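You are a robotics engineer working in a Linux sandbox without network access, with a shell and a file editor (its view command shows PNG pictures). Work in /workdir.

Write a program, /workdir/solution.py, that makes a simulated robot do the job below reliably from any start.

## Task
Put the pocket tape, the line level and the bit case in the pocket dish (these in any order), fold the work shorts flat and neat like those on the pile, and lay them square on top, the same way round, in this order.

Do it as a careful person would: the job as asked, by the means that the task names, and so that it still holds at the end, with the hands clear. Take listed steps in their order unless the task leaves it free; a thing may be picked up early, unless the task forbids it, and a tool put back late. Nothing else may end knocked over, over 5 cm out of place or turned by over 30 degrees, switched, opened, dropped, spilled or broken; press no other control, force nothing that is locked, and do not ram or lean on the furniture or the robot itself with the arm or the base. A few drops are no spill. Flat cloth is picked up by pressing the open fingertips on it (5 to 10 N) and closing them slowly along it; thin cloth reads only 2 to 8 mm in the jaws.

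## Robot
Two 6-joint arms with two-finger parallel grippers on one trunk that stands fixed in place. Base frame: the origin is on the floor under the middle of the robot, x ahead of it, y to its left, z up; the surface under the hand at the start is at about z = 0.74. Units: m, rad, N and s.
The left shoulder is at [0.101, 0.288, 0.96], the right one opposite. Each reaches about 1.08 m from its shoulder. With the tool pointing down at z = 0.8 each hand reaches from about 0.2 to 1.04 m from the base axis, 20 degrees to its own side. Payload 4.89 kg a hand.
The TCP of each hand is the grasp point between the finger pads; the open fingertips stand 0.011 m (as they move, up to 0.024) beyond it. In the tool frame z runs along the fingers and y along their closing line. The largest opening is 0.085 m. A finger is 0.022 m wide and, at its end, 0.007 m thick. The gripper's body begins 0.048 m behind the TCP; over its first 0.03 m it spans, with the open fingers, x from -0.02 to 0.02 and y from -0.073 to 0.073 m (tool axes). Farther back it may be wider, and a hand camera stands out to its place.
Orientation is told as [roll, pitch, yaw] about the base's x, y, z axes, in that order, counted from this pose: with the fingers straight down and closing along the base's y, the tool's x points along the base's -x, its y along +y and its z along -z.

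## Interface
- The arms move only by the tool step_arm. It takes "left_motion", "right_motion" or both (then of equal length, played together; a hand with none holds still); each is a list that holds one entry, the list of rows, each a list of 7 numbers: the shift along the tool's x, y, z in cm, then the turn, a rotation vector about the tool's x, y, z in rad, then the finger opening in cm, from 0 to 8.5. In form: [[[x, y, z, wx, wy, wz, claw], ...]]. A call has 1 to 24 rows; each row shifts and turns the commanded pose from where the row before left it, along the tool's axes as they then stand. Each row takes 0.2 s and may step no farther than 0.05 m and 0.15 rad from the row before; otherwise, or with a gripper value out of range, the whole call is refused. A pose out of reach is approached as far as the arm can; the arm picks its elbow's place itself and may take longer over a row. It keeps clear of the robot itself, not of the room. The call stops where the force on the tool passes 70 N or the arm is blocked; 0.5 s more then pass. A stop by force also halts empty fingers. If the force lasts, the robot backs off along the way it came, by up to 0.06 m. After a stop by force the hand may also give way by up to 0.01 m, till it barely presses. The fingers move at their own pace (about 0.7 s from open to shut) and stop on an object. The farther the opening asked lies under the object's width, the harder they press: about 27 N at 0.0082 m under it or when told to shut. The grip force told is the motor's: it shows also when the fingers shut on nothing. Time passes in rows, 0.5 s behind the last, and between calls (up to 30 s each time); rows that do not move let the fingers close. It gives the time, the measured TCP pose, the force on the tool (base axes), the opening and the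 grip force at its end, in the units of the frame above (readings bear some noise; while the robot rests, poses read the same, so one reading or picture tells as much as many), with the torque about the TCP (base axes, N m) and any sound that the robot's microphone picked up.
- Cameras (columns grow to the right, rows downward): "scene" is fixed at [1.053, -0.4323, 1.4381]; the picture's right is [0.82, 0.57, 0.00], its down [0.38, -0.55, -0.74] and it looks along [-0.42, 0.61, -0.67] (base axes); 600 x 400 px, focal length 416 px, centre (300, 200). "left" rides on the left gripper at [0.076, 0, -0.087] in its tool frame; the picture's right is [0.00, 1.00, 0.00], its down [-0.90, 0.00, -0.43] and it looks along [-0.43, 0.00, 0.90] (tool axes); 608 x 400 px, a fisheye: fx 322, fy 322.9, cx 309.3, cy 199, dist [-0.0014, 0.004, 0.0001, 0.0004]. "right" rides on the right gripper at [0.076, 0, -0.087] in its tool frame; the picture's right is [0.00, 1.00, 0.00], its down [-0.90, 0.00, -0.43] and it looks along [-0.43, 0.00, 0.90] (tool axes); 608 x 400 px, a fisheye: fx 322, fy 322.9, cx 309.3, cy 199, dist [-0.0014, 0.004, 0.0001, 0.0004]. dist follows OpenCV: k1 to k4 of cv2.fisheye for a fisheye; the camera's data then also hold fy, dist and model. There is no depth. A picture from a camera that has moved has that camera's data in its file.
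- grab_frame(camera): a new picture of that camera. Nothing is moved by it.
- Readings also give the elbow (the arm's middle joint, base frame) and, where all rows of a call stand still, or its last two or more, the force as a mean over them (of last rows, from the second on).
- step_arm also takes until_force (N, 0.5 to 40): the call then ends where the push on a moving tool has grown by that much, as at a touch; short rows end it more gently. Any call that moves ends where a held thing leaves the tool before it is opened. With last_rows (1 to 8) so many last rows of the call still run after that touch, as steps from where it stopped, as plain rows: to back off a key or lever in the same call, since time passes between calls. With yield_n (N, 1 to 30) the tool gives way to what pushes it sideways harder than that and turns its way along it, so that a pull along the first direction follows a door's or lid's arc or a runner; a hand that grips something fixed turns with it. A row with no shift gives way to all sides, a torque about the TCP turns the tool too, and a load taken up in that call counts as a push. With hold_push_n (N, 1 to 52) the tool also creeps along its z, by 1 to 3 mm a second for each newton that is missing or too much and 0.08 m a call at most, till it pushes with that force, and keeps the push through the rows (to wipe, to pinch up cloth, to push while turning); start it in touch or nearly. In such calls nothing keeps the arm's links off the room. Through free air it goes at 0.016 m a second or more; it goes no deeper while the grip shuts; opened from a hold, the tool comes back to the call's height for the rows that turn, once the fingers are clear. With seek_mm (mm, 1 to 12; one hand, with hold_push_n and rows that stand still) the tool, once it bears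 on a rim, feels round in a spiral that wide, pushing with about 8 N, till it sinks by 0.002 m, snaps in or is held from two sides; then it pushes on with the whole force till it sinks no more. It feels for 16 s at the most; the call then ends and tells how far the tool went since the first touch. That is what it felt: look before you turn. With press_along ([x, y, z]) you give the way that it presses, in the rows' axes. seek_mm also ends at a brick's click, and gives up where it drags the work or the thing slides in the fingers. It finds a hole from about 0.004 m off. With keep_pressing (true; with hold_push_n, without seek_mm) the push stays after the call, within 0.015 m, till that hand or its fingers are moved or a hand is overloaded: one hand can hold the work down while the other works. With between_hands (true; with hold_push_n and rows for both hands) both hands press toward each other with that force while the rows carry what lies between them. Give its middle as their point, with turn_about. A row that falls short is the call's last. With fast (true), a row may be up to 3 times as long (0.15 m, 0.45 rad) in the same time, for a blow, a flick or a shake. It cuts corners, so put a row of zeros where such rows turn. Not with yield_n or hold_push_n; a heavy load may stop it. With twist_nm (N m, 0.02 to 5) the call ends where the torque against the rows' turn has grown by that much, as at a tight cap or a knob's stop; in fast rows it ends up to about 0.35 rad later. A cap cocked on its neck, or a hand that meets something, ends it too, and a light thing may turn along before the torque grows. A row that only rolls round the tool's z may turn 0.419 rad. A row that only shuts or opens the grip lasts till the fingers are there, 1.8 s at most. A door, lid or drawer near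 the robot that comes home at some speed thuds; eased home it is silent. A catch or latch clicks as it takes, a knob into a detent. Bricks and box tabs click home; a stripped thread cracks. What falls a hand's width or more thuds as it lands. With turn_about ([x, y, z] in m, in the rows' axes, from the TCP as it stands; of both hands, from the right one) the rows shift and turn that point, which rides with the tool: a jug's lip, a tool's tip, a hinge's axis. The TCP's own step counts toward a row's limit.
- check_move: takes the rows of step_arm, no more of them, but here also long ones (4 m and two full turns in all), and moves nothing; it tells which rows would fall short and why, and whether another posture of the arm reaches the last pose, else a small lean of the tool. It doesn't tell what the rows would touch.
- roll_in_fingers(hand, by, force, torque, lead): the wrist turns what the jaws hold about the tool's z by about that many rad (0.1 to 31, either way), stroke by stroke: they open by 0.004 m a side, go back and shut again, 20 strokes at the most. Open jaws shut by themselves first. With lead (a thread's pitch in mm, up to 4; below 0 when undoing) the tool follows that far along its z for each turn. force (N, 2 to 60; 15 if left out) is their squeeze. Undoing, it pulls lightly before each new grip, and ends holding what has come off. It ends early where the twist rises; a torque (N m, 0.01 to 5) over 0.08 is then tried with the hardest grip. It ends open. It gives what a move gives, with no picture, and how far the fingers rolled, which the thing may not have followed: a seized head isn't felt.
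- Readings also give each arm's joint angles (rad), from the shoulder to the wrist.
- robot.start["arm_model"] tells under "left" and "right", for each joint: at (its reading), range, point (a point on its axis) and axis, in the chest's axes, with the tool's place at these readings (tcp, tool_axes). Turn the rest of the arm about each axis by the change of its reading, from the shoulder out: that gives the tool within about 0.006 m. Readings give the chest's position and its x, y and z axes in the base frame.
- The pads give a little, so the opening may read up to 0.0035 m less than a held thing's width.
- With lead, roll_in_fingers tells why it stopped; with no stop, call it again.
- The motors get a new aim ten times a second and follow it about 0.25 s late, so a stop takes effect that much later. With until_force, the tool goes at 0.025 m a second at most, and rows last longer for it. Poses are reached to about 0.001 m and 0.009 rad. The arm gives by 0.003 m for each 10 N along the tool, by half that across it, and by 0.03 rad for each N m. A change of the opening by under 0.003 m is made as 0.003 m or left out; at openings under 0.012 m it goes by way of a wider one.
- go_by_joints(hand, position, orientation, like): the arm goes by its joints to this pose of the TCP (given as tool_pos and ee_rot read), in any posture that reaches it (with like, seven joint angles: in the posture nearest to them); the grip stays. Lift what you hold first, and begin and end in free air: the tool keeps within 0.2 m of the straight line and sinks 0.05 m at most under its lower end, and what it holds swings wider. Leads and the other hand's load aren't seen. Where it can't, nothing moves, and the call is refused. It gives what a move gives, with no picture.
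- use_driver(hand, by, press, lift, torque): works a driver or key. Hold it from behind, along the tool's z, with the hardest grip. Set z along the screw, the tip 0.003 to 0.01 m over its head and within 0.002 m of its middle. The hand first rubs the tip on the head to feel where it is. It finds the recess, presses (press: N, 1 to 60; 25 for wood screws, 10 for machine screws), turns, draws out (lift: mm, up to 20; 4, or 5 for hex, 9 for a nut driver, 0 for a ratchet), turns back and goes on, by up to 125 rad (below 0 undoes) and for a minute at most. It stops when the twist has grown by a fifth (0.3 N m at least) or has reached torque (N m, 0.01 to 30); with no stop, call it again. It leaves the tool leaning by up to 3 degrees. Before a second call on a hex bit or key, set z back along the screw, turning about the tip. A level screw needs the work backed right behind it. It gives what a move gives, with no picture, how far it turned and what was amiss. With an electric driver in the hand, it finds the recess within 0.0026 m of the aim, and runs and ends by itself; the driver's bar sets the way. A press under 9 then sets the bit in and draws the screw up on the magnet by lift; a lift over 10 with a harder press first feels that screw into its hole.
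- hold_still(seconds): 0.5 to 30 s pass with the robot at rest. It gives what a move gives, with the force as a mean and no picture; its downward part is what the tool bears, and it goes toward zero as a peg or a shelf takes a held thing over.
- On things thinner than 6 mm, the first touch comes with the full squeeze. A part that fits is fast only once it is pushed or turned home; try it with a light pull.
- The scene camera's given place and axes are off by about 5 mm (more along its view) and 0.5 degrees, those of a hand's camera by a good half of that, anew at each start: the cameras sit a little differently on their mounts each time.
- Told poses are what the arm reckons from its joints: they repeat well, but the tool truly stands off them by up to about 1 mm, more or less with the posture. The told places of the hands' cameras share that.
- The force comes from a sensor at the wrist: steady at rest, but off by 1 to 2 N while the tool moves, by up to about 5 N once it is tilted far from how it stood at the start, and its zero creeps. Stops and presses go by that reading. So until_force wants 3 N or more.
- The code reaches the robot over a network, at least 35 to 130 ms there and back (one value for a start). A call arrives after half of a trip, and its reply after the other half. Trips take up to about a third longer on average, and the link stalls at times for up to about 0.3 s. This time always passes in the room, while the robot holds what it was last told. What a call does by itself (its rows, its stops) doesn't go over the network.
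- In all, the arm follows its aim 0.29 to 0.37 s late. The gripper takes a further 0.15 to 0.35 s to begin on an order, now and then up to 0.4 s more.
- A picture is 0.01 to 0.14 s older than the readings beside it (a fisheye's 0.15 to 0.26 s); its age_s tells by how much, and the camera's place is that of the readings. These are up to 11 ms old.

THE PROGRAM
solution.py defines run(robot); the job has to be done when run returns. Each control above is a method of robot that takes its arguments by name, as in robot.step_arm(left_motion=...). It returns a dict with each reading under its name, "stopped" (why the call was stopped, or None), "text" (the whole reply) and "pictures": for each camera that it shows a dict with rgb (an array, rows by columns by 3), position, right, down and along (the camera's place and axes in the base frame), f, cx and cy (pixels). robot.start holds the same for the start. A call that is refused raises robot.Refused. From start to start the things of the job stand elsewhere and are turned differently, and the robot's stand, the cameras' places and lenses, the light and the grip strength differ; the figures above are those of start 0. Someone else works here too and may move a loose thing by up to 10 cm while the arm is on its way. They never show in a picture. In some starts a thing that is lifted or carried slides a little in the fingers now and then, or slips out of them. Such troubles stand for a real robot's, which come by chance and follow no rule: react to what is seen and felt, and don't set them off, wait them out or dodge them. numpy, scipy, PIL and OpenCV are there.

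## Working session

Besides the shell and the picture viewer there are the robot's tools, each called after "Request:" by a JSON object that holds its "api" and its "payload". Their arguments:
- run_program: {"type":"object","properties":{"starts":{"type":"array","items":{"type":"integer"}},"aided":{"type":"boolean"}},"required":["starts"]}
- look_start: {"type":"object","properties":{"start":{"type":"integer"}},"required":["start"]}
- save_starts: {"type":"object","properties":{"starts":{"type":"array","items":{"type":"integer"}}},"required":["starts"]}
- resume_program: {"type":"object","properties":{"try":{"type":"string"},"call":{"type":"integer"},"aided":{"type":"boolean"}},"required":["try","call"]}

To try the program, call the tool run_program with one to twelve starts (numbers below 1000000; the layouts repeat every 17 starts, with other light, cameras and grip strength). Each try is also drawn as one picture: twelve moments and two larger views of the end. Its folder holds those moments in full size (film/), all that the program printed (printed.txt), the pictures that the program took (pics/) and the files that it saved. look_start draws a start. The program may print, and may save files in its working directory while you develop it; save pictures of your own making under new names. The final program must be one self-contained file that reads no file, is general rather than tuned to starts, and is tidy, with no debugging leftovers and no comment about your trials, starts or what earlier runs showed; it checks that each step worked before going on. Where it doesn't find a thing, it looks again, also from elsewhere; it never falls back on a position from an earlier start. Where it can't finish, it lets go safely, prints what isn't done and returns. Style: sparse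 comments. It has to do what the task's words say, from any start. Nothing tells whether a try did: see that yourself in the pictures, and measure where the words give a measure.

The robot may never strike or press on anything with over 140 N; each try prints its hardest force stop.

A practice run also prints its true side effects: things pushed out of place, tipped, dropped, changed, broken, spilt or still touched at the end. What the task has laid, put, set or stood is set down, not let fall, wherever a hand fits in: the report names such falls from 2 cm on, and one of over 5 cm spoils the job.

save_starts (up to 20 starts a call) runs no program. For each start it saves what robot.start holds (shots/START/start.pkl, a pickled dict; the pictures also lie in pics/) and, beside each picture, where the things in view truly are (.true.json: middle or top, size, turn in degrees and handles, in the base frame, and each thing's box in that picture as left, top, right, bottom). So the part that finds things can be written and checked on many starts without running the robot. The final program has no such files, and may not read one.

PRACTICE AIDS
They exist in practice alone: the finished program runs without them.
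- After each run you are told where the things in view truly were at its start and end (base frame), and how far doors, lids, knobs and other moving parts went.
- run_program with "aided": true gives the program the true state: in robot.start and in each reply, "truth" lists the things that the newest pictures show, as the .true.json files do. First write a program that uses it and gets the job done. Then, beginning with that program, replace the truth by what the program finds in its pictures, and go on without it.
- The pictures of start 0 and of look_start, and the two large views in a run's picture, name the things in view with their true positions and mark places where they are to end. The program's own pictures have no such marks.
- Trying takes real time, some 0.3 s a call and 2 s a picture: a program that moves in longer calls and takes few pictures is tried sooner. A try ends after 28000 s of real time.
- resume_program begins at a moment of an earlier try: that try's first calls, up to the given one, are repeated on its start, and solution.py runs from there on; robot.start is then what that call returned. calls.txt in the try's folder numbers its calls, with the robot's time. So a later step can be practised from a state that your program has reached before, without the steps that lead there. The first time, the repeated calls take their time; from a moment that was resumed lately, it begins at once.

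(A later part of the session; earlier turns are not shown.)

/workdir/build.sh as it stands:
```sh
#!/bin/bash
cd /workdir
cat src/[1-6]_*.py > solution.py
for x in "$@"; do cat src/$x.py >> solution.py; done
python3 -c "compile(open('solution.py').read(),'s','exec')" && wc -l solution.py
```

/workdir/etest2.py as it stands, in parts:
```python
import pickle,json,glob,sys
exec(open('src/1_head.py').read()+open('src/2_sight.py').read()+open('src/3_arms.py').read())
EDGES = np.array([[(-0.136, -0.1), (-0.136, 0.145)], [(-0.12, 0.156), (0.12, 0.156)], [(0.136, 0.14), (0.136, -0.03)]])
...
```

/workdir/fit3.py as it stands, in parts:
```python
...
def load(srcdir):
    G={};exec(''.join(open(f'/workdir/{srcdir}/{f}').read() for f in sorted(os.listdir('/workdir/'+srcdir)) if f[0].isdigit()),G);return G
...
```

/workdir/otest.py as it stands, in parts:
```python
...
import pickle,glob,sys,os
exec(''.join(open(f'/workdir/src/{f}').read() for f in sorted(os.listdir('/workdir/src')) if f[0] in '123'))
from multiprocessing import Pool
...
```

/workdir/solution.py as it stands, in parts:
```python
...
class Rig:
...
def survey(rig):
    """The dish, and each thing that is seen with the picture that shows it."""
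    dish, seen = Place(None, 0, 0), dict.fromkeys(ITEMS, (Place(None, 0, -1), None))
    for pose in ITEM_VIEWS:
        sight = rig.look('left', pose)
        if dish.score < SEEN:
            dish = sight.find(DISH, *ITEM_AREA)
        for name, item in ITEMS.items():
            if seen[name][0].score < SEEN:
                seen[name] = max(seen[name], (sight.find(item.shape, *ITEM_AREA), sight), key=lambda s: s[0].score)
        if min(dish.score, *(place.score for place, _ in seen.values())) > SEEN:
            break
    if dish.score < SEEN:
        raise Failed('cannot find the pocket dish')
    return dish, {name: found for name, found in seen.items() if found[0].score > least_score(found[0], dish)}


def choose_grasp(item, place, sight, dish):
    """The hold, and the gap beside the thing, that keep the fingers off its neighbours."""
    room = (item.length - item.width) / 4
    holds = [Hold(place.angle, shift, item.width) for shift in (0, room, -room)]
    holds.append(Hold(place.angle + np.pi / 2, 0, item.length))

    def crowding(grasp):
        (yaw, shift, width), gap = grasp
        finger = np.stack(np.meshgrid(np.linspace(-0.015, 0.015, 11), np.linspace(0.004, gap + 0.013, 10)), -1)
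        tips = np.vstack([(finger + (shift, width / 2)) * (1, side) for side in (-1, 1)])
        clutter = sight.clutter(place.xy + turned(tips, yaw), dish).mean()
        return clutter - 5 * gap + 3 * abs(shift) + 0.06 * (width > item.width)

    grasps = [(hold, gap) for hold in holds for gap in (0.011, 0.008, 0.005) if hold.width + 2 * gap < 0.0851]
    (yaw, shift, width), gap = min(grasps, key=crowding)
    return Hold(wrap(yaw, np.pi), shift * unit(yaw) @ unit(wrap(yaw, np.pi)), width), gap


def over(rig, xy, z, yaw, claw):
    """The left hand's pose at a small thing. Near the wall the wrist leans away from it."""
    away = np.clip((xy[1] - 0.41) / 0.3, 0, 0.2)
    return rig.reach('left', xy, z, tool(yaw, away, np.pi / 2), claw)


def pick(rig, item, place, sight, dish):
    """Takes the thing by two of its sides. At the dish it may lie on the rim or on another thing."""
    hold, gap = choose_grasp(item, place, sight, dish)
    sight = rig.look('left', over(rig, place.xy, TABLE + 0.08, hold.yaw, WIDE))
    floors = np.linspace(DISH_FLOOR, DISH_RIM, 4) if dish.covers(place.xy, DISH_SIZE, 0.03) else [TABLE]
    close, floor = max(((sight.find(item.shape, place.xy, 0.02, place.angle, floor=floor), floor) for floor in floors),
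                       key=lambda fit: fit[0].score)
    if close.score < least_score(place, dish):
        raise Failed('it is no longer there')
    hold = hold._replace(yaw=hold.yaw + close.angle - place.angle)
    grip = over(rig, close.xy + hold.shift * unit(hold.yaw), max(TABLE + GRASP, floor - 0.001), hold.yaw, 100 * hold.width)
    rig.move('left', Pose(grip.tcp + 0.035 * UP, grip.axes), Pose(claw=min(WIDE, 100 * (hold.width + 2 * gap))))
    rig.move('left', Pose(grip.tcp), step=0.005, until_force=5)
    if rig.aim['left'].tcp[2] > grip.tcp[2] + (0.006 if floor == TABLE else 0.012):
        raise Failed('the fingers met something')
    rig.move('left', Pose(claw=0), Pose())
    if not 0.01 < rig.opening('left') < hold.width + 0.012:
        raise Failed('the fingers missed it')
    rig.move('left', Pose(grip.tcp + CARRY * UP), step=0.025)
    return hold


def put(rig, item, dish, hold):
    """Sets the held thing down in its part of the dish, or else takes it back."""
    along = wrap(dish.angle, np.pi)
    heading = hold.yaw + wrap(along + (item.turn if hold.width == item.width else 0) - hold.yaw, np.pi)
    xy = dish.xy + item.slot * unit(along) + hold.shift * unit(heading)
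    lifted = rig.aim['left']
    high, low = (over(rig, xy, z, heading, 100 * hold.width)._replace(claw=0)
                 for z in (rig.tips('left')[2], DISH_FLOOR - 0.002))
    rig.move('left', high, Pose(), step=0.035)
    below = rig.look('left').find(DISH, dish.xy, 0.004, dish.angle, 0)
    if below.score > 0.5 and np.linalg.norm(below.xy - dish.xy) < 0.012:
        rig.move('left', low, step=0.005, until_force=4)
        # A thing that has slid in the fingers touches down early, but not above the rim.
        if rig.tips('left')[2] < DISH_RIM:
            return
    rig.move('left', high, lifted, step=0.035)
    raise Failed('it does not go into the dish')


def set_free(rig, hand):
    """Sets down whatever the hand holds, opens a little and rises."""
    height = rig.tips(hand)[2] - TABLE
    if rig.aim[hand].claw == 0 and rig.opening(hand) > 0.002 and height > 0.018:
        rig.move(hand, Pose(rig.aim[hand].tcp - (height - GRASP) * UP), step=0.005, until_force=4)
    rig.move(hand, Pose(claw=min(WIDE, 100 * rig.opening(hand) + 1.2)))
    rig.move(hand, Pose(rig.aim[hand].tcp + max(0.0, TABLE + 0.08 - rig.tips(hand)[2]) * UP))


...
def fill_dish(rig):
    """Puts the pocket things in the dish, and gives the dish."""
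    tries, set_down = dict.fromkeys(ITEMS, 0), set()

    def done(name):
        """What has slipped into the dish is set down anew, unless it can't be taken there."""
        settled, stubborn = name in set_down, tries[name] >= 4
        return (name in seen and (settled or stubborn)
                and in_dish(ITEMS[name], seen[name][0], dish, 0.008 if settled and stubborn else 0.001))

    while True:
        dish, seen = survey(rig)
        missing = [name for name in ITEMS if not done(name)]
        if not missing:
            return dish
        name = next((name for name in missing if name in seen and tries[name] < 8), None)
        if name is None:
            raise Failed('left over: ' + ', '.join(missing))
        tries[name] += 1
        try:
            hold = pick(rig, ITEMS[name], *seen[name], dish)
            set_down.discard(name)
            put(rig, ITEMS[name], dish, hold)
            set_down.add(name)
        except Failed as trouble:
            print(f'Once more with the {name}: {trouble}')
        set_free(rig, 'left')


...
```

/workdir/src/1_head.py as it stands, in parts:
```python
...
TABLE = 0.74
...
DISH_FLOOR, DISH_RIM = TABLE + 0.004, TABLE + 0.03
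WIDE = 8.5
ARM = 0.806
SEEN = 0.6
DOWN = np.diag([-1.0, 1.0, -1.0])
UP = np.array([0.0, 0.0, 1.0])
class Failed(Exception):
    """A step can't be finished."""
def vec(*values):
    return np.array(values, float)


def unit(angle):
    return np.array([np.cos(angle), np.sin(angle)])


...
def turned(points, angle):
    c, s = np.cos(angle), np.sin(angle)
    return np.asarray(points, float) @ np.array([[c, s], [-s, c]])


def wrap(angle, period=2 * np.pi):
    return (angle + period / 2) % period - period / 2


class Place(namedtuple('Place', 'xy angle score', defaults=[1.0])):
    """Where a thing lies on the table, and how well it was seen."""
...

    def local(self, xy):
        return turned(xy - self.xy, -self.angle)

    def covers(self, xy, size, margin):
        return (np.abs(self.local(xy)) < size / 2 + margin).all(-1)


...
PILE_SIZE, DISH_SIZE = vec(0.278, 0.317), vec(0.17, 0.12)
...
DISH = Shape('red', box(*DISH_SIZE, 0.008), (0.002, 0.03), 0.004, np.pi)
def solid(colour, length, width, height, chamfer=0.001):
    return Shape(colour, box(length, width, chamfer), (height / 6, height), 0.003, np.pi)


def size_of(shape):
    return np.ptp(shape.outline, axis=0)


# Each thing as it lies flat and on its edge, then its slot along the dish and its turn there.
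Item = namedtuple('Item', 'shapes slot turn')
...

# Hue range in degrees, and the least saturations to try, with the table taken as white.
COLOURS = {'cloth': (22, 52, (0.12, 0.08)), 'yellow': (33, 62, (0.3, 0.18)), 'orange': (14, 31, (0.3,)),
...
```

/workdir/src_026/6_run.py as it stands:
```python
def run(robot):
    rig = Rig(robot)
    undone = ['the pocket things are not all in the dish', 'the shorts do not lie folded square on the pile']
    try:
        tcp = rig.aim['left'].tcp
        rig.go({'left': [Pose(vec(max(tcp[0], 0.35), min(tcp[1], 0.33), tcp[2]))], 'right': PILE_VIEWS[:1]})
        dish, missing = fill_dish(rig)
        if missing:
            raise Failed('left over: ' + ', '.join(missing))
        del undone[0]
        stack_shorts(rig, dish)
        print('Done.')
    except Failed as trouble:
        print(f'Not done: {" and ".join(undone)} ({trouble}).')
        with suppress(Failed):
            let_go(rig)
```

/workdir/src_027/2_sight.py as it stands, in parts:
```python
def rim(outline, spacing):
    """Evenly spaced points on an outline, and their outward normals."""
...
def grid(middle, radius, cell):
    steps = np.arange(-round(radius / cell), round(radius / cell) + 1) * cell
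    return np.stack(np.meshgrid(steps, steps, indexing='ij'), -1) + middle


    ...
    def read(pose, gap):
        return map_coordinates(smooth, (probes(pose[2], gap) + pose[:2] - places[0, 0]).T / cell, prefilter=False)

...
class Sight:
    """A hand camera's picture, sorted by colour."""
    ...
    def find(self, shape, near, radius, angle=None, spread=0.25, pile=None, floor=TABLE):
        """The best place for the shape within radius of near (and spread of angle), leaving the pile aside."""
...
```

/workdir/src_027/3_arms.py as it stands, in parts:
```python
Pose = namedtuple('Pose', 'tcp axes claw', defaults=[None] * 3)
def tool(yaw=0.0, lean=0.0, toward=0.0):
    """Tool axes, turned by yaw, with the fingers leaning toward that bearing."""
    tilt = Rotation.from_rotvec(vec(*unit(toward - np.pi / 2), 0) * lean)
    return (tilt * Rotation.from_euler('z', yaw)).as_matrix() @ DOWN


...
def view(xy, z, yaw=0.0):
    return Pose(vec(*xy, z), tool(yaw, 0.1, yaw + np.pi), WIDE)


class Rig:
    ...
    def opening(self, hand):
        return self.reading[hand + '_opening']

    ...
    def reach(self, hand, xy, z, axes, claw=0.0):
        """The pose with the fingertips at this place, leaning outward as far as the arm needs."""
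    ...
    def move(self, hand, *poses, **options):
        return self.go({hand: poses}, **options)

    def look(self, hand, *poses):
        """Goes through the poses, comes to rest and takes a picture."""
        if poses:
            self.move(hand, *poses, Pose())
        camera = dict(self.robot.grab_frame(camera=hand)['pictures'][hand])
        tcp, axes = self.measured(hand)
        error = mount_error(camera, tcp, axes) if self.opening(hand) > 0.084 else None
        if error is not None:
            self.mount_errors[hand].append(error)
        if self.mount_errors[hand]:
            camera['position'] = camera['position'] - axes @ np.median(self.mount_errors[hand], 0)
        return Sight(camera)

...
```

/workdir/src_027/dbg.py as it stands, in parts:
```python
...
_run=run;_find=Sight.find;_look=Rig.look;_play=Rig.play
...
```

View /workdir/v/a.png

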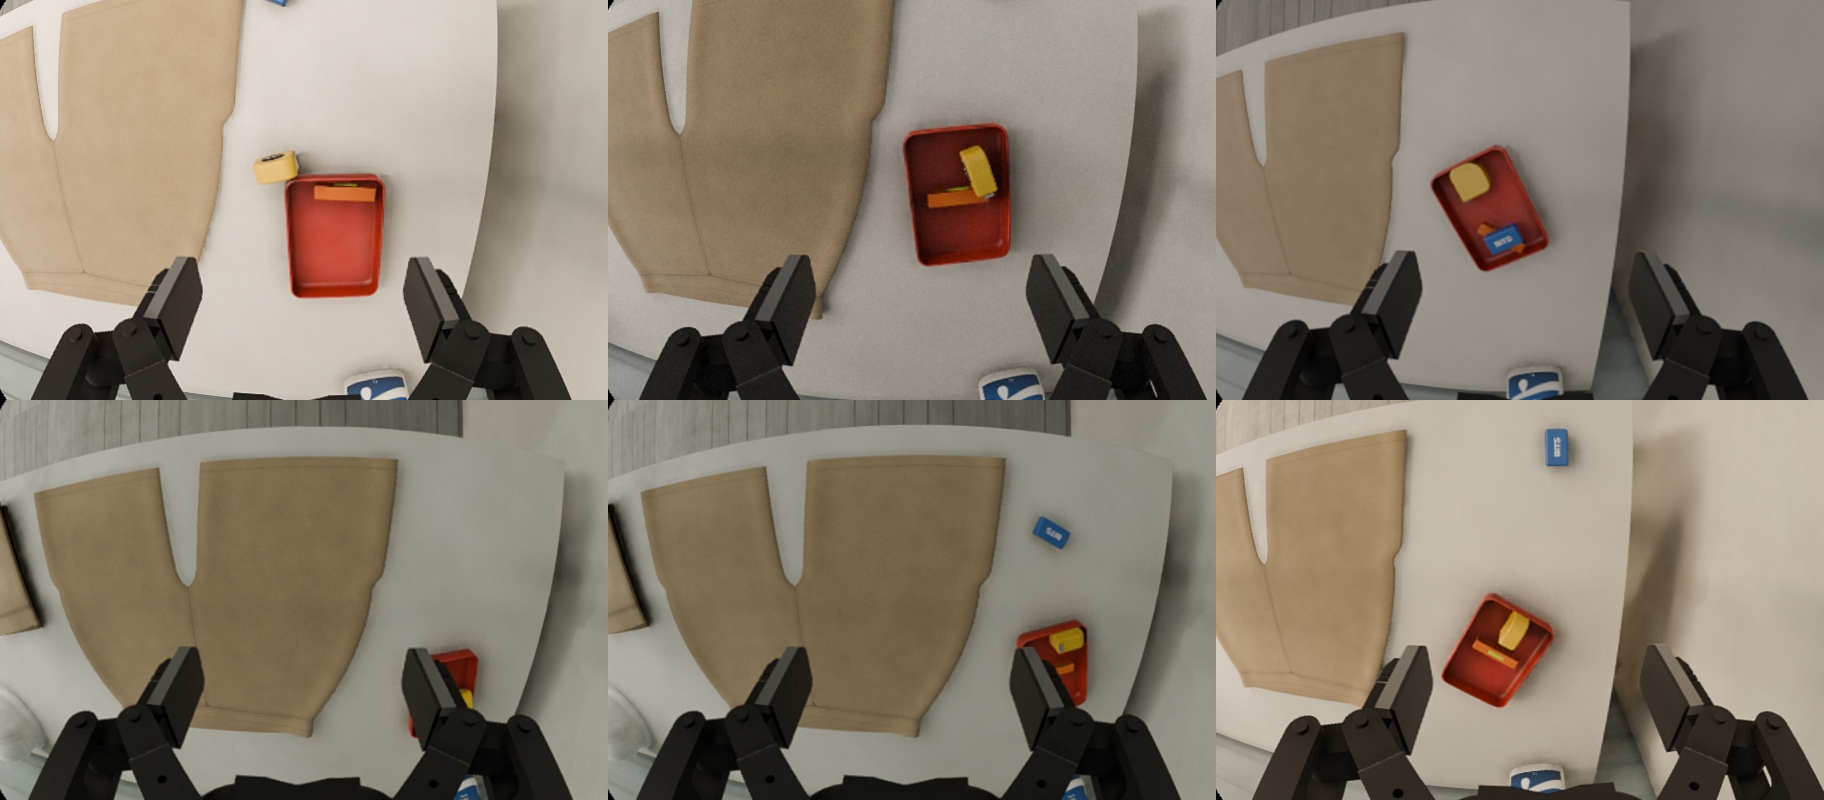

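```bash
cd /workdir && python3 - <<'E'
p='src/1_head.py';s=open(p).read()
a=s.index("# Each thing as it lies");b=s.index("# Hue range")
s=s[:a]+'''# Each thing's slot along the dish, and its shapes: flat and on edge. The level goes in first, across the middle.
Item = namedtuple('Item', 'slot shapes')
ITEMS = {
    'line level': Item(0.0, [solid('orange', 0.075, 0.016, 0.018)]),
    'pocket tape': Item(-0.045, [solid('yellow', 0.051, 0.05, 0.022, 0.009), solid('yellow', 0.05, 0.023, 0.042)]),
    'bit case': Item(0.045, [solid('blue', 0.052, 0.03, 0.018), solid('blue', 0.052, 0.018, 0.03)]),
}

'''+s[b:]
s=s.replace('''    def local(self, xy):''','''    def spread(self, points):
        return self.xy + turned(points, self.angle)

    def local(self, xy):''')
s=s.replace("SEEN = 0.6\n","GLIMPSED, SEEN, CLEAR = 0.45, 0.6, 0.8\n")
open(p,'w').write(s)
E
cat > src/4_items.py <<'E'


ITEM_AREA = vec(0.82, 0.3), 0.3
ITEM_VIEWS = [view((0.78, 0.3), 1.1), view((0.84, 0.2), 1.03), view((0.7, 0.36), 1.05), view((0.74, 0.1), 1.1)]
GRASP, CARRY = 0.003, 0.048
PATCH = grid((0, 0), 1, 0.1).reshape(-1, 2)

Found = namedtuple('Found', 'place shape sight')
Hold = namedtuple('Hold', 'yaw shift length width')


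def least_score(place, dish):
    """A thing that has slipped at the dish may lie tilted or half hidden, and fit its outline less well."""
    return GLIMPSED if dish.covers(place.xy, DISH_SIZE, 0.03) else SEEN


def survey(rig, wanted):
    """The dish and the things that are seen. Looks on from other places until the wanted ones are."""
    dish, fits = Place(None, 0, 0), {name: [] for name in ITEMS}
    for pose in ITEM_VIEWS:
        sight = rig.look('left', pose)
        if dish.score < SEEN:
            dish = sight.find(DISH, *ITEM_AREA)
        for name, item in ITEMS.items():
            fits[name] += [Found(sight.find(shape, *ITEM_AREA), shape, sight) for shape in item.shapes]
        best = {name: max(fits[name], key=lambda found: min(found.place.score, 0.9)) for name in ITEMS}
        if dish.score >= SEEN and all(best[name].place.score > CLEAR for name in wanted):
            break
    if dish.score < SEEN:
        raise Failed('cannot find the pocket dish')
    return dish, {name: found for name, found in best.items() if found.place.score > least_score(found.place, dish)}


def choose_hold(found, dish):
    """The hold, and the gap beside the thing, that keep the fingers off its neighbours."""
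    place, shape, sight = found
    length, width = size_of(shape)
    holds = [Hold(place.angle, side * (length - width) / 4, length, width) for side in (0, 1, -1)]
    holds.append(Hold(place.angle + np.pi / 2, 0, width, length))

    def crowding(choice):
        hold, gap = choice
        finger = np.stack(np.meshgrid(np.linspace(-0.015, 0.015, 11), np.linspace(0.004, gap + 0.013, 10)), -1)
        tips = np.vstack([(finger + (hold.shift, hold.width / 2)) * (1, side) for side in (-1, 1)])
        clutter = sight.clutter(place.xy + turned(tips, hold.yaw), dish).mean()
        return clutter - 5 * gap + 3 * abs(hold.shift) + 2 * min(hold.width - width, 0.03)

    choices = [(hold, gap) for hold in holds for gap in (0.011, 0.008, 0.005) if hold.width + 2 * gap < 0.0851]
    hold, gap = min(choices, key=crowding)
    yaw = wrap(hold.yaw, np.pi)
    return hold._replace(yaw=yaw, shift=hold.shift * np.cos(yaw - hold.yaw)), gap


def over(rig, xy, z, yaw, claw):
    """The left hand's pose at a small thing. Near the wall the wrist leans away from it."""
    away = np.clip((xy[1] - 0.41) / 0.3, 0, 0.2)
    return rig.reach('left', xy, z, tool(yaw, away, np.pi / 2), claw)


def pick(rig, found, dish):
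    """Takes the thing by two of its sides. At the dish it may lie on the rim or on another thing."""
    place, shape, _ = found
    hold, gap = choose_hold(found, dish)
    sight = rig.look('left', over(rig, place.xy, TABLE + 0.085, hold.yaw, WIDE))
    floors = np.linspace(DISH_FLOOR, DISH_RIM + 0.004, 7) if dish.covers(place.xy, DISH_SIZE, 0.01) else [TABLE]
    fits = [(sight.find(shape, place.xy, 0.02, place.angle, floor=floor), floor) for floor in floors]
    best = max(close.score for close, _ in fits)
    if best < least_score(place, dish):
        raise Failed('it is no longer there')
    fits = [(close, floor) for close, floor in fits if close.score > best - 0.03]
    close, floor = fits[(len(fits) - 1) // 2]

    hold = hold._replace(yaw=hold.yaw + close.angle - place.angle)
    xy, z = close.xy + hold.shift * unit(hold.yaw), max(TABLE + GRASP, floor + 0.001)
    grip = over(rig, xy, z, hold.yaw, 100 * hold.width)
    above = grip.tcp + (shape.heights[1] + 0.015) * UP
    rig.move('left', Pose(above, grip.axes), Pose(claw=min(WIDE, 100 * (hold.width + 2 * gap))))
    if rig.move('left', Pose(grip.tcp), step=0.005, until_force=5):
        if rig.aim['left'].tcp[2] > grip.tcp[2] + (0.004 if floor == TABLE else 0.012):
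            raise Failed('the fingers met something')
        rig.move('left', Pose(rig.aim['left'].tcp + 0.003 * UP))
    rig.move('left', Pose(claw=0), Pose())
    if not 0.01 < rig.opening('left') < hold.width + 0.012:
        raise Failed('the fingers missed it')
    rig.move('left', Pose(grip.tcp + (TABLE + CARRY - min(floor, DISH_FLOOR + 0.015)) * UP), step=0.025)
    return hold


def taken(points, others):
    return sum(place.covers(points, size_of(shape), 0) for place, shape, _ in others)


def choose_spot(slot, hold, dish, others):
    """The place nearest to the slot that has room for the thing and for the opening fingers."""
    dish = dish._replace(angle=wrap(dish.angle, np.pi))
    room = PATCH * (hold.length / 2 + 0.005, hold.width / 2 + 0.015)

    def crowding(spot):
        points = spot.spread(room)
        blocked = 3 * ~dish.covers(points, DISH_SIZE, -0.004) + taken(points, others)
        return np.mean(blocked + (dish.local(points) - (slot, 0)) ** 2 @ (3, 1))

    spots = dish.spread(grid((0, 0), 0.06, 0.005).reshape(-1, 2))
    return min((Place(xy, dish.angle + turn) for xy in spots for turn in (0, np.pi / 2)), key=crowding)


def put(rig, hold, spot, dish):
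    """Sets the held thing down in the dish, or else takes it back."""
    yaw = hold.yaw + wrap(spot.angle - hold.yaw, np.pi)
    lifted = rig.aim['left']
    high, low = (over(rig, spot.xy + hold.shift * unit(yaw), z, yaw, 100 * hold.width)._replace(claw=0)
                 for z in (rig.tips('left')[2], DISH_FLOOR - 0.002))
    rig.move('left', high, Pose(), step=0.035)
    if rig.opening('left') < 0.01:
        raise Failed('it has left the fingers')
    below = rig.look('left').find(DISH, dish.xy, 0.004, dish.angle, 0)
    if below.score > GLIMPSED and np.linalg.norm(below.xy - dish.xy) < 0.015:
        rig.move('left', low, step=0.005, until_force=4)
        # A thing that has slid in the fingers touches down early, but not above the rim.
        if rig.tips('left')[2] < DISH_RIM:
            return
    rig.move('left', high, lifted, step=0.035)
    raise Failed('it does not go into the dish')


def set_free(rig, hand):
    """Sets down whatever the hand holds, opens a little and rises."""
    height = rig.tips(hand)[2] - TABLE
    if rig.aim[hand].claw == 0 and rig.opening(hand) > 0.002 and height > 0.018:
        rig.move(hand, Pose(rig.aim[hand].tcp - (height - GRASP) * UP), step=0.005, until_force=4)
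    rig.move(hand, Pose(claw=min(WIDE, 100 * rig.opening(hand) + 1.2)))
    rig.move(hand, Pose(rig.aim[hand].tcp + max(0.0, TABLE + 0.085 - rig.tips(hand)[2]) * UP))


def lies_in(found, dish, others, margin):
    """Whether the thing is within the dish's walls and not on top of the others."""
    body = found.place.spread(PATCH * size_of(found.shape) / 2)
    outline = found.place.spread(found.shape.outline)
    return dish.covers(outline, DISH_SIZE, margin).all() and np.mean(taken(body, others)) < 0.15


def fill_dish(rig):
    """Puts the pocket things in the dish, and gives the dish."""
    tries, inside = dict.fromkeys(ITEMS, 0), {}
    while True:
        dish, seen = survey(rig, ITEMS.keys() - inside.keys())
        for name, found in seen.items():
            if name not in inside or found.place.score > CLEAR:
                inside.pop(name, None)
                if lies_in(found, dish, inside.values(), 0.002 if tries[name] < 4 else 0.006):
                    inside[name] = found
        missing = [name for name in ITEMS if name not in inside]
        if not missing:
            return dish
        name = next((name for name in missing if name in seen and tries[name] < 8), None)
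        if name is None:
            raise Failed('left over: ' + ', '.join(missing))
        tries[name] += 1
        try:
            hold = pick(rig, seen[name], dish)
            put(rig, hold, choose_spot(ITEMS[name].slot, hold, dish, inside.values()), dish)
        except Failed as trouble:
            print(f'Once more with the {name}: {trouble}')
        set_free(rig, 'left')
E
cat > src/drop.py <<'E'


def _main(robot):
    global put,stack_shorts
    pt=put;done=set();rng=np.random.default_rng(int(abs(robot.start['pictures']['left']['rgb'].sum()))%100000)
    stack_shorts=lambda *a:None
    def put(rig,hold,spot,dish):
        key=_in.stack()[1].frame.f_locals['name']
        if key in done: return pt(rig,hold,spot,dish)
        done.add(key)
        heading=hold.yaw+wrap(spot.angle-hold.yaw,np.pi);xy=spot.xy;t0=rig.tips('left')
        ts=[t for t in np.linspace(0,1,50) if dish.covers(t0[:2]+(xy-t0[:2])*t,DISH_SIZE,.025)];t=rng.choice(ts)
        rig.move('left',over(rig,t0[:2]+(xy-t0[:2])*t,t0[2],hold.yaw+(heading-hold.yaw)*t,100*hold.width)._replace(claw=0),step=.035)
        rig.move('left',Pose(claw=min(WIDE,100*hold.width+2.5)),Pose())
        raise Failed('test')
    _run(robot)
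E
./build.sh dbg drop && python3 - <<'E'
import os,time,pickle,glob
exec(''.join(open(f'/workdir/src/{f}').read() for f in sorted(os.listdir('/workdir/src')) if f[0] in '1234'))
dish=Place(vec(.9,.25),0.2);ins=[]
for n,it in ITEMS.items():
    L,W=size_of(it.shapes[0])
    for h in (Hold(0,0,W,L),Hold(0,0,L,W)):
        t=time.time();s=choose_spot(it.slot,h,dish,ins);print(n,h[2:],dish.local(s.xy).round(3),round(s.angle-dish.angle,2),round(time.time()-t,2))
    ins.append(Found(s,it.shapes[0],None));print(lies_in(ins[-1],dish,ins[:-1],.002))
r=pickle.load(open(sorted(glob.glob('runs/027_start1/c*.pkl'))[0],'rb'));s=Sight(r['pictures']['left'])
t=time.time();dish=s.find(DISH,*ITEM_AREA)
for n,it in ITEMS.items():
    for sh in it.shapes:
        f=Found(s.find(sh,*ITEM_AREA),sh,s);print(n,f.place,choose_hold(f,dish))
print(time.time()-t)
E
```

```text
879 solution.py
line level (np.float64(0.016), np.float64(0.075)) [0. 0.] -0.0 0.09
line level (np.float64(0.075), np.float64(0.016)) [0. 0.] 1.57 0.08
True
pocket tape (np.float64(0.05), np.float64(0.051)) [-0.045 -0.   ] -0.0 0.13
pocket tape (np.float64(0.051), np.float64(0.05)) [-0.045 -0.   ] -0.0 0.13
True
bit case (np.float64(0.03), np.float64(0.052)) [0.045 0.   ] -0.0 0.17
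bit case (np.float64(0.052), np.float64(0.03)) [0.045 0.   ] 1.57 0.17
True
line level Place(xy=array([0.71013694, 0.30263593]), angle=np.float64(-0.5232452632038744), score=np.float64(1.0)) (Hold(yaw=np.float64(-0.5232452632038744), shift=np.float64(0.0), length=np.float64(0.075), width=np.float64(0.016)), 0.011)
pocket tape Place(xy=array([0.72305491, 0.22056413]), angle=np.float64(0.15180378011055468), score=np.float64(1.0)) (Hold(yaw=np.float64(0.15180378011055473), shift=np.float64(0.0), length=np.float64(0.051), width=np.float64(0.05)), 0.011)
pocket tape Place(xy=array([0.72503223, 0.21394331]), angle=np.float64(0.22498477191159108), score=np.float64(0.6563398391365262)) (Hold(yaw=np.float64(-1.3458115548833054), shift=np.float64(-0.0), length=np.float64(0.023), width=np.float64(0.05)), 0.011)
bit case Place(xy=array([0.73558805, 0.43354035]), angle=np.float64(1.386671593501191), score=np.float64(1.0)) (Hold(yaw=np.float64(1.386671593501191), shift=np.float64(0.0), length=np.float64(0.052), width=np.float64(0.03)), 0.011)
bit case Place(xy=array([0.72958961, 0.43198614]), angle=np.float64(1.3917491629454797), score=np.float64(0.6471372183787601)) (Hold(yaw=np.float64(-0.17904716384941644), shift=np.float64(-0.0), length=np.float64(0.018), width=np.float64(0.052)), 0.011)
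0.9166097640991211
```

```bash
cd /workdir && sed -i 's/hold.length \/ 2 + 0.005, hold.width \/ 2 + 0.015/hold.length \/ 2 + 0.004, hold.width \/ 2 + 0.016/' src/4_items.py && ./build.sh dbg drop
```

```text
879 solution.py
```

Request:
{"api": "run_program", "payload": {"starts": [0,1,2,3,4,5,6,7,8,9,10,11], "aided": true}}

```text
start 0: the program ran to its end; ended at 147 s after 97 calls; force stops 0; side effects: none; picture: runs/028_start0/film.png
truly, at the start (base frame, m): pocket tape middle [0.872, 0.373, 0.752], turned 145.0 degrees; dish top [0.898, 0.254, 0.744], turned -89.0 degrees; line level middle [0.706, 0.353, 0.749], turned 51.0 degrees; bit case middle [0.671, 0.241, 0.749], turned 122.0 degrees; work shorts middle [0.858, -0.14, 0.743], its own corners (two of the hem, then the upper outer ends) [[0.62, 0.177, 0.747], [0.62, -0.457, 0.746], [1.1, -0.338, 0.747], [1.099, 0.055, 0.751]], the middle of its top edge [1.1, -0.14, 0.742], 100% lying open
truly, at the end (base frame, m): pocket tape middle [0.855, 0.247, 0.756], turned -178.0 degrees; dish top [0.898, 0.251, 0.744], turned -87.0 degrees; line level middle [0.898, 0.251, 0.753], turned 93.0 degrees; bit case middle [0.935, 0.252, 0.753], turned -177.0 degrees; work shorts middle [0.858, -0.14, 0.743], its own corners (two of the hem, then the upper outer ends) [[0.62, 0.177, 0.747], [0.62, -0.457, 0.746], [1.1, -0.338, 0.747], [1.099, 0.055, 0.751]], the middle of its top edge [1.1, -0.14, 0.742], 100% lying open; pocket dish middle [0.898, 0.251, 0.755], turned -87.0 degrees; folded shorts middle [0.824, -0.639, 0.764], turned -96.0 degrees; folded shorts middle [0.829, -0.645, 0.748], turned -99.0 degrees
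Once more with the line level: test
Once more with the pocket tape: test
Once more with the pocket tape: the fingers met something
Once more with the pocket tape: the fingers met something
Once more with the bit case: test
Done.

start 1: the program ran to its end; ended at 75 s after 48 calls; force stops 0; side effects: pocket tape was let fall 3 cm into its place; line level was let fall 5 cm into its place; bit case was let fall 4 cm into its place; picture: runs/028_start1/film.png
truly, at the start (base frame, m): pocket tape middle [0.722, 0.221, 0.752], turned 10.0 degrees; dish top [0.869, 0.304, 0.744], turned -72.0 degrees; line level middle [0.711, 0.303, 0.749], turned -30.0 degrees; bit case middle [0.737, 0.435, 0.749], turned 79.0 degrees; work shorts middle [0.858, -0.14, 0.743], its own corners (two of the hem, then the upper outer ends) [[0.62, 0.177, 0.747], [0.62, -0.457, 0.746], [1.1, -0.338, 0.747], [1.099, 0.055, 0.751]], the middle of its top edge [1.1, -0.14, 0.742], 100% lying open; pocket dish middle [0.869, 0.304, 0.755], turned -72.0 degrees
truly, at the end (base frame, m): pocket tape middle [0.848, 0.274, 0.763], turned 162.0 degrees; dish top [0.869, 0.303, 0.744], turned -72.0 degrees; line level middle [0.843, 0.312, 0.752], turned -15.0 degrees; bit case middle [0.912, 0.318, 0.753], turned 19.0 degrees; work shorts middle [0.858, -0.14, 0.743], its own corners (two of the hem, then the upper outer ends) [[0.62, 0.177, 0.747], [0.62, -0.457, 0.746], [1.1, -0.338, 0.747], [1.099, 0.055, 0.751]], the middle of its top edge [1.1, -0.14, 0.742], 100% lying open; folded shorts middle [0.755, -0.673, 0.764], turned -91.0 degrees; folded shorts middle [0.761, -0.679, 0.748], turned -93.0 degrees; pocket dish middle [0.869, 0.303, 0.755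], turned -72.0 degrees
Once more with the line level: the fingers missed it
Once more with the line level: test
Once more with the pocket tape: test
Once more with the bit case: test
Done.

start 2: the program ran to its end; ended at 121 s after 73 calls; force stops 0; side effects: bit case was let fall 4 cm into its place; picture: runs/028_start2/film.png
truly, at the start (base frame, m): pocket tape middle [0.727, 0.221, 0.752], turned -175.0 degrees; dish top [0.964, 0.249, 0.744], turned -121.0 degrees; line level middle [0.748, 0.31, 0.749], turned -113.0 degrees; bit case middle [0.657, 0.338, 0.749], turned -178.0 degrees; work shorts middle [0.858, -0.19, 0.743], its own corners (two of the hem, then the upper outer ends) [[0.62, 0.127, 0.747], [0.62, -0.507, 0.746], [1.1, -0.388, 0.747], [1.099, 0.005, 0.751]], the middle of its top edge [1.1, -0.19, 0.742], 100% lying open
truly, at the end (base frame, m): pocket tape middle [0.945, 0.238, 0.766], turned -26.0 degrees; dish top [0.964, 0.249, 0.744], turned -121.0 degrees; line level middle [1.007, 0.235, 0.753], turned -121.0 degrees; bit case middle [0.897, 0.244, 0.753], turned 153.0 degrees; work shorts middle [0.858, -0.19, 0.743], its own corners (two of the hem, then the upper outer ends) [[0.62, 0.127, 0.747], [0.62, -0.507, 0.746], [1.1, -0.388, 0.747], [1.099, 0.005, 0.751]], the middle of its top edge [1.1, -0.19, 0.742], 100% lying open; folded shorts middle [0.84, -0.717, 0.764], turned -85.0 degrees; folded shorts middle [0.846, -0.722, 0.748], turned -87.0 degrees; pocket dish middle [0.964, 0.249, 0.755], turned -121.0 degrees
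Once more with the line level: test
Once more with the pocket tape: test
Once more with the bit case: test
Once more with the pocket tape: it has left the fingers
Done.

start 3: the program ran to its end; ended at 71 s after 41 calls; force stops 0; side effects: pocket tape was let fall 4 cm into its place; line level was let fall 4 cm into its place; bit case was let fall 3 cm into its place; picture: runs/028_start3/film.png
truly, at the start (base frame, m): pocket tape middle [0.657, 0.228, 0.752], turned 57.0 degrees; dish top [0.887, 0.253, 0.744], turned -76.0 degrees; line level middle [0.899, 0.398, 0.749], turned -8.0 degrees; bit case middle [0.681, 0.333, 0.749], turned -89.0 degrees; work shorts middle [0.858, -0.14, 0.743], its own corners (two of the hem, then the upper outer ends) [[0.62, 0.177, 0.747], [0.62, -0.457, 0.746], [1.1, -0.338, 0.747], [1.099, 0.055, 0.751]], the middle of its top edge [1.1, -0.14, 0.742], 100% lying open
truly, at the end (base frame, m): pocket tape middle [0.836, 0.243, 0.756], turned 16.0 degrees; dish top [0.887, 0.253, 0.744], turned -76.0 degrees; line level middle [0.886, 0.259, 0.753], turned -73.0 degrees; bit case middle [0.923, 0.272, 0.753], turned -160.0 degrees; work shorts middle [0.858, -0.14, 0.743], its own corners (two of the hem, then the upper outer ends) [[0.62, 0.177, 0.747], [0.62, -0.457, 0.746], [1.1, -0.338, 0.747], [1.099, 0.055, 0.751]], the middle of its top edge [1.1, -0.14, 0.742], 100% lying open; pocket dish middle [0.887, 0.253, 0.755], turned -76.0 degrees; folded shorts middle [0.76, -0.668, 0.764], turned -81.0 degrees; folded shorts middle [0.767, -0.673, 0.748], turned -83.0 degrees
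Once more with the line level: test
Once more with the pocket tape: test
Once more with the bit case: test
Done.

start 4: the program ran to its end; ended at 65 s after 41 calls; force stops 0; side effects: pocket tape was let fall 4 cm into its place; bit case was let fall 4 cm into its place; picture: runs/028_start4/film.png
truly, at the start (base frame, m): pocket tape middle [0.755, 0.159, 0.752], turned -57.0 degrees; dish top [0.953, 0.234, 0.744], turned -118.0 degrees; line level middle [0.739, 0.356, 0.749], turned -77.0 degrees; bit case middle [0.649, 0.212, 0.749], turned -86.0 degrees; work shorts middle [0.858, -0.19, 0.743], its own corners (two of the hem, then the upper outer ends) [[0.62, 0.127, 0.747], [0.62, -0.507, 0.746], [1.1, -0.388, 0.747], [1.099, 0.005, 0.751]], the middle of its top edge [1.1, -0.19, 0.742], 100% lying open; pocket dish middle [0.953, 0.234, 0.755], turned -118.0 degrees
truly, at the end (base frame, m): pocket tape middle [0.911, 0.24, 0.756], turned -94.0 degrees; dish top [0.953, 0.234, 0.744], turned -118.0 degrees; line level middle [0.956, 0.233, 0.753], turned -110.0 degrees; bit case middle [0.999, 0.221, 0.753], turned -40.0 degrees; work shorts middle [0.858, -0.19, 0.743], its own corners (two of the hem, then the upper outer ends) [[0.62, 0.127, 0.747], [0.62, -0.507, 0.746], [1.1, -0.388, 0.747], [1.099, 0.005, 0.751]], the middle of its top edge [1.1, -0.19, 0.742], 100% lying open; pocket dish middle [0.953, 0.234, 0.755], turned -118.0 degrees; folded shorts middle [0.867, -0.666, 0.764], turned -88.0 degrees; folded shorts middle [0.874, -0.671, 0.748], turned -91.0 degrees; lid middle [1.265, 0.32, 0.988], turned -80.0 degrees
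Once more with the line level: test
Once more with the pocket tape: test
Once more with the bit case: test
Done.

start 5: the program ran to its end; ended at 64 s after 39 calls; force stops 0; side effects: line level was let fall 4 cm into its place; picture: runs/028_start5/film.png
truly, at the start (base frame, m): pocket tape middle [0.646, 0.201, 0.752], turned -77.0 degrees; dish top [0.82, 0.207, 0.744], turned -85.0 degrees; line level middle [0.649, 0.306, 0.749], turned -2.0 degrees; bit case middle [0.763, 0.323, 0.749], turned 147.0 degrees; work shorts middle [0.858, -0.19, 0.743], its own corners (two of the hem, then the upper outer ends) [[0.62, 0.127, 0.747], [0.62, -0.507, 0.746], [1.1, -0.388, 0.747], [1.099, 0.005, 0.751]], the middle of its top edge [1.1, -0.19, 0.742], 100% lying open
truly, at the end (base frame, m): pocket tape middle [0.765, 0.199, 0.768], turned -12.0 degrees; dish top [0.82, 0.207, 0.744], turned -85.0 degrees; line level middle [0.808, 0.197, 0.753], turned -68.0 degrees; bit case middle [0.823, 0.252, 0.759], turned -179.0 degrees; work shorts middle [0.858, -0.19, 0.743], its own corners (two of the hem, then the upper outer ends) [[0.62, 0.127, 0.747], [0.62, -0.507, 0.746], [1.1, -0.388, 0.747], [1.099, 0.005, 0.751]], the middle of its top edge [1.1, -0.19, 0.742], 100% lying open; folded shorts middle [0.807, -0.714, 0.764], turned -85.0 degrees; folded shorts middle [0.814, -0.719, 0.748], turned -88.0 degrees; pocket dish middle [0.82, 0.207, 0.755], turned -85.0 degrees
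Once more with the line level: test
Once more with the pocket tape: test
Once more with the bit case: test
Done.

start 6: the program ran to its end; ended at 83 s after 52 calls; force stops 0; side effects: none; picture: runs/028_start6/film.png
truly, at the start (base frame, m): pocket tape middle [0.858, 0.43, 0.752], turned -127.0 degrees; dish top [0.901, 0.25, 0.744], turned -83.0 degrees; line level middle [0.747, 0.335, 0.749], turned 70.0 degrees; bit case middle [0.624, 0.287, 0.749], turned 172.0 degrees; work shorts middle [0.858, -0.14, 0.743], its own corners (two of the hem, then the upper outer ends) [[0.62, 0.177, 0.747], [0.62, -0.457, 0.746], [1.1, -0.338, 0.747], [1.099, 0.055, 0.751]], the middle of its top edge [1.1, -0.14, 0.742], 100% lying open
truly, at the end (base frame, m): pocket tape middle [0.918, 0.249, 0.768], turned -173.0 degrees; dish top [0.901, 0.252, 0.744], turned -83.0 degrees; line level middle [0.868, 0.267, 0.766], turned 107.0 degrees; bit case middle [0.841, 0.27, 0.753], turned 102.0 degrees; work shorts middle [0.858, -0.14, 0.743], its own corners (two of the hem, then the upper outer ends) [[0.62, 0.177, 0.747], [0.62, -0.457, 0.746], [1.1, -0.338, 0.747], [1.099, 0.055, 0.751]], the middle of its top edge [1.1, -0.14, 0.742], 100% lying open; folded shorts middle [0.798, -0.65, 0.764], turned -83.0 degrees; folded shorts middle [0.805, -0.655, 0.748], turned -85.0 degrees; pocket dish middle [0.901, 0.252, 0.755], turned -83.0 degrees
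Once more with the line level: test
Once more with the pocket tape: test
Once more with the bit case: test
Done.

start 7: the program ran to its end; ended at 167 s after 108 calls; force stops 0; side effects: pocket tape was let fall 3 cm into its place; picture: runs/028_start7/film.png
truly, at the start (base frame, m): pocket tape middle [0.685, 0.25, 0.752], turned 74.0 degrees; dish top [0.893, 0.253, 0.744], turned -65.0 degrees; line level middle [0.724, 0.326, 0.749], turned -10.0 degrees; bit case middle [0.62, 0.162, 0.749], turned 69.0 degrees; work shorts middle [0.858, -0.19, 0.743], its own corners (two of the hem, then the upper outer ends) [[0.62, 0.127, 0.746], [0.62, -0.507, 0.746], [1.1, -0.388, 0.747], [1.099, 0.005, 0.75]], the middle of its top edge [1.1, -0.19, 0.742], 100% lying open; pocket dish middle [0.893, 0.253, 0.755], turned -65.0 degrees
truly, at the end (base frame, m): pocket tape middle [0.859, 0.261, 0.756], turned 40.0 degrees; dish top [0.893, 0.253, 0.744], turned -65.0 degrees; line level middle [0.847, 0.211, 0.752], turned -43.0 degrees; bit case middle [0.935, 0.273, 0.753], turned 25.0 degrees; work shorts middle [0.858, -0.19, 0.742], its own corners (two of the hem, then the upper outer ends) [[0.62, 0.127, 0.746], [0.62, -0.507, 0.745], [1.1, -0.389, 0.746], [1.099, 0.005, 0.75]], the middle of its top edge [1.1, -0.19, 0.742], 100% lying open; folded shorts middle [0.801, -0.722, 0.764], turned -107.0 degrees; folded shorts middle [0.805, -0.729, 0.748], turned -109.0 degrees; pocket dish middle [0.893, 0.253, 0.755], turned -65.0 degrees
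Once more with the line level: test
Once more with the pocket tape: test
Once more with the pocket tape: the fingers met something
Once more with the pocket tape: the fingers met something
Once more with the pocket tape: the fingers met something
Once more with the pocket tape: the fingers met something
Once more with the pocket tape: the fingers met something
Once more with the pocket tape: the fingers met something
Once more with the pocket tape: the fingers met something
Once more with the bit case: test
Done.

start 8: the program ran to its end; ended at 64 s after 39 calls; force stops 0; side effects: none; picture: runs/028_start8/film.png
truly, at the start (base frame, m): pocket tape middle [0.652, 0.387, 0.752], turned 39.0 degrees; dish top [0.959, 0.355, 0.744], turned -72.0 degrees; line level middle [0.772, 0.4, 0.749], turned -32.0 degrees; bit case middle [0.725, 0.302, 0.749], turned -115.0 degrees; work shorts middle [0.858, -0.09, 0.743], its own corners (two of the hem, then the upper outer ends) [[0.62, 0.227, 0.747], [0.62, -0.407, 0.746], [1.1, -0.288, 0.747], [1.099, 0.105, 0.751]], the middle of its top edge [1.1, -0.09, 0.742], 100% lying open
truly, at the end (base frame, m): pocket tape middle [0.923, 0.319, 0.756], turned 2.0 degrees; dish top [0.959, 0.355, 0.744], turned -72.0 degrees; line level middle [0.978, 0.361, 0.753], turned 9.0 degrees; bit case middle [0.923, 0.392, 0.759], turned -158.0 degrees; work shorts middle [0.858, -0.09, 0.743], its own corners (two of the hem, then the upper outer ends) [[0.62, 0.227, 0.747], [0.62, -0.407, 0.746], [1.1, -0.288, 0.747], [1.099, 0.105, 0.751]], the middle of its top edge [1.1, -0.09, 0.742], 100% lying open; folded shorts middle [0.774, -0.626, 0.764], turned -78.0 degrees; folded shorts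 middle [0.781, -0.63, 0.748], turned -80.0 degrees; pocket dish middle [0.959, 0.355, 0.755], turned -72.0 degrees
Once more with the line level: test
Once more with the pocket tape: test
Once more with the bit case: test
Done.

start 9: the program ran to its end; ended at 86 s after 51 calls; force stops 0; side effects: none; picture: runs/028_start9/film.png
truly, at the start (base frame, m): pocket tape middle [0.74, 0.167, 0.752], turned 41.0 degrees; dish top [0.956, 0.234, 0.744], turned -89.0 degrees; line level middle [0.738, 0.287, 0.749], turned 111.0 degrees; bit case middle [0.639, 0.171, 0.749], turned -25.0 degrees; work shorts middle [0.858, -0.19, 0.743], its own corners (two of the hem, then the upper outer ends) [[0.62, 0.127, 0.747], [0.62, -0.507, 0.746], [1.1, -0.388, 0.747], [1.099, 0.005, 0.751]], the middle of its top edge [1.1, -0.19, 0.742], 100% lying open
truly, at the end (base frame, m): pocket tape middle [0.921, 0.236, 0.769], turned 91.0 degrees; dish top [0.956, 0.234, 0.744], turned -89.0 degrees; line level middle [0.89, 0.251, 0.753], turned 95.0 degrees; bit case middle [0.639, 0.171, 0.749], turned -25.0 degrees; work shorts middle [0.858, -0.19, 0.743], its own corners (two of the hem, then the upper outer ends) [[0.62, 0.127, 0.747], [0.62, -0.507, 0.746], [1.1, -0.388, 0.747], [1.099, 0.005, 0.751]], the middle of its top edge [1.1, -0.19, 0.742], 100% lying open; pocket dish middle [0.956, 0.234, 0.755], turned -89.0 degrees; folded shorts middle [0.786, -0.675, 0.764], turned -87.0 degrees; folded shorts middle [0.792, -0.68, 0.748], turned -90.0 degrees; fabric softener middle [1.265, 0.32, 0.871], turned -80.0 degrees
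Once more with the line level: test
Once more with the pocket tape: test
Once more with the pocket tape: the fingers missed it
Not done: the pocket things are not all in the dish and the shorts do not lie folded square on the pile (stopped in row 2 (left hand): the arm was blocked (forearm on something outside); the commanded pose is now the measured one).

start 10: the program ran to its end; ended at 165 s after 94 calls; force stops 0; side effects: pocket tape was let fall 4 cm into its place; picture: runs/028_start10/film.png
truly, at the start (base frame, m): pocket tape middle [0.637, 0.377, 0.752], turned 68.0 degrees; dish top [0.849, 0.261, 0.744], turned -117.0 degrees; line level middle [0.624, 0.256, 0.749], turned 88.0 degrees; bit case middle [0.68, 0.188, 0.749], turned 18.0 degrees; work shorts middle [0.858, -0.19, 0.743], its own corners (two of the hem, then the upper outer ends) [[0.62, 0.127, 0.747], [0.62, -0.507, 0.746], [1.1, -0.388, 0.747], [1.099, 0.005, 0.751]], the middle of its top edge [1.1, -0.19, 0.742], 100% lying open
truly, at the end (base frame, m): pocket tape middle [0.811, 0.31, 0.756], turned 56.0 degrees; dish top [0.848, 0.261, 0.744], turned -117.0 degrees; line level middle [0.811, 0.233, 0.752], turned 160.0 degrees; bit case middle [0.889, 0.241, 0.753], turned -116.0 degrees; work shorts middle [0.858, -0.19, 0.743], its own corners (two of the hem, then the upper outer ends) [[0.62, 0.127, 0.747], [0.62, -0.507, 0.746], [1.1, -0.388, 0.747], [1.099, 0.005, 0.751]], the middle of its top edge [1.1, -0.19, 0.742], 100% lying open; folded shorts middle [0.86, -0.683, 0.764], turned -86.0 degrees; folded shorts middle [0.866, -0.689, 0.748], turned -89.0 degrees; pocket dish middle [0.848, 0.261, 0.755], turned -117.0 degrees
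Once more with the line level: test
Once more with the pocket tape: test
Once more with the bit case: test
Once more with the bit case: it does not go into the dish
Once more with the bit case: it does not go into the dish
Once more with the bit case: it does not go into the dish
Done.

start 11: the program ran to its end; ended at 177 s after 110 calls; force stops 0; side effects: bit case was let fall 2 cm into its place; picture: runs/028_start11/film.png
truly, at the start (base frame, m): pocket tape middle [0.746, 0.377, 0.752], turned -140.0 degrees; dish top [0.941, 0.267, 0.744], turned -99.0 degrees; line level middle [0.775, 0.233, 0.749], turned 49.0 degrees; bit case middle [0.65, 0.294, 0.749], turned -127.0 degrees; work shorts middle [0.858, -0.14, 0.743], its own corners (two of the hem, then the upper outer ends) [[0.62, 0.177, 0.747], [0.62, -0.457, 0.746], [1.1, -0.338, 0.747], [1.099, 0.055, 0.751]], the middle of its top edge [1.1, -0.14, 0.742], 100% lying open
truly, at the end (base frame, m): pocket tape middle [0.898, 0.274, 0.756], turned 168.0 degrees; dish top [0.945, 0.267, 0.744], turned -98.0 degrees; line level middle [1.007, 0.277, 0.753], turned 63.0 degrees; bit case middle [0.984, 0.219, 0.753], turned 173.0 degrees; work shorts middle [0.858, -0.14, 0.743], its own corners (two of the hem, then the upper outer ends) [[0.62, 0.177, 0.747], [0.62, -0.457, 0.746], [1.1, -0.338, 0.747], [1.099, 0.055, 0.751]], the middle of its top edge [1.1, -0.14, 0.742], 100% lying open; folded shorts middle [0.857, -0.688, 0.764], turned -80.0 degrees; folded shorts middle [0.864, -0.692, 0.748], turned -83.0 degrees; pocket dish middle [0.945, 0.267, 0.755], turned -98.0 degrees
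Once more with the line level: test
Once more with the pocket tape: test
Once more with the pocket tape: the fingers met something
Once more with the pocket tape: the fingers met something
Once more with the bit case: test
Once more with the pocket tape: the fingers met something
Once more with the pocket tape: the fingers met something
Done.
```

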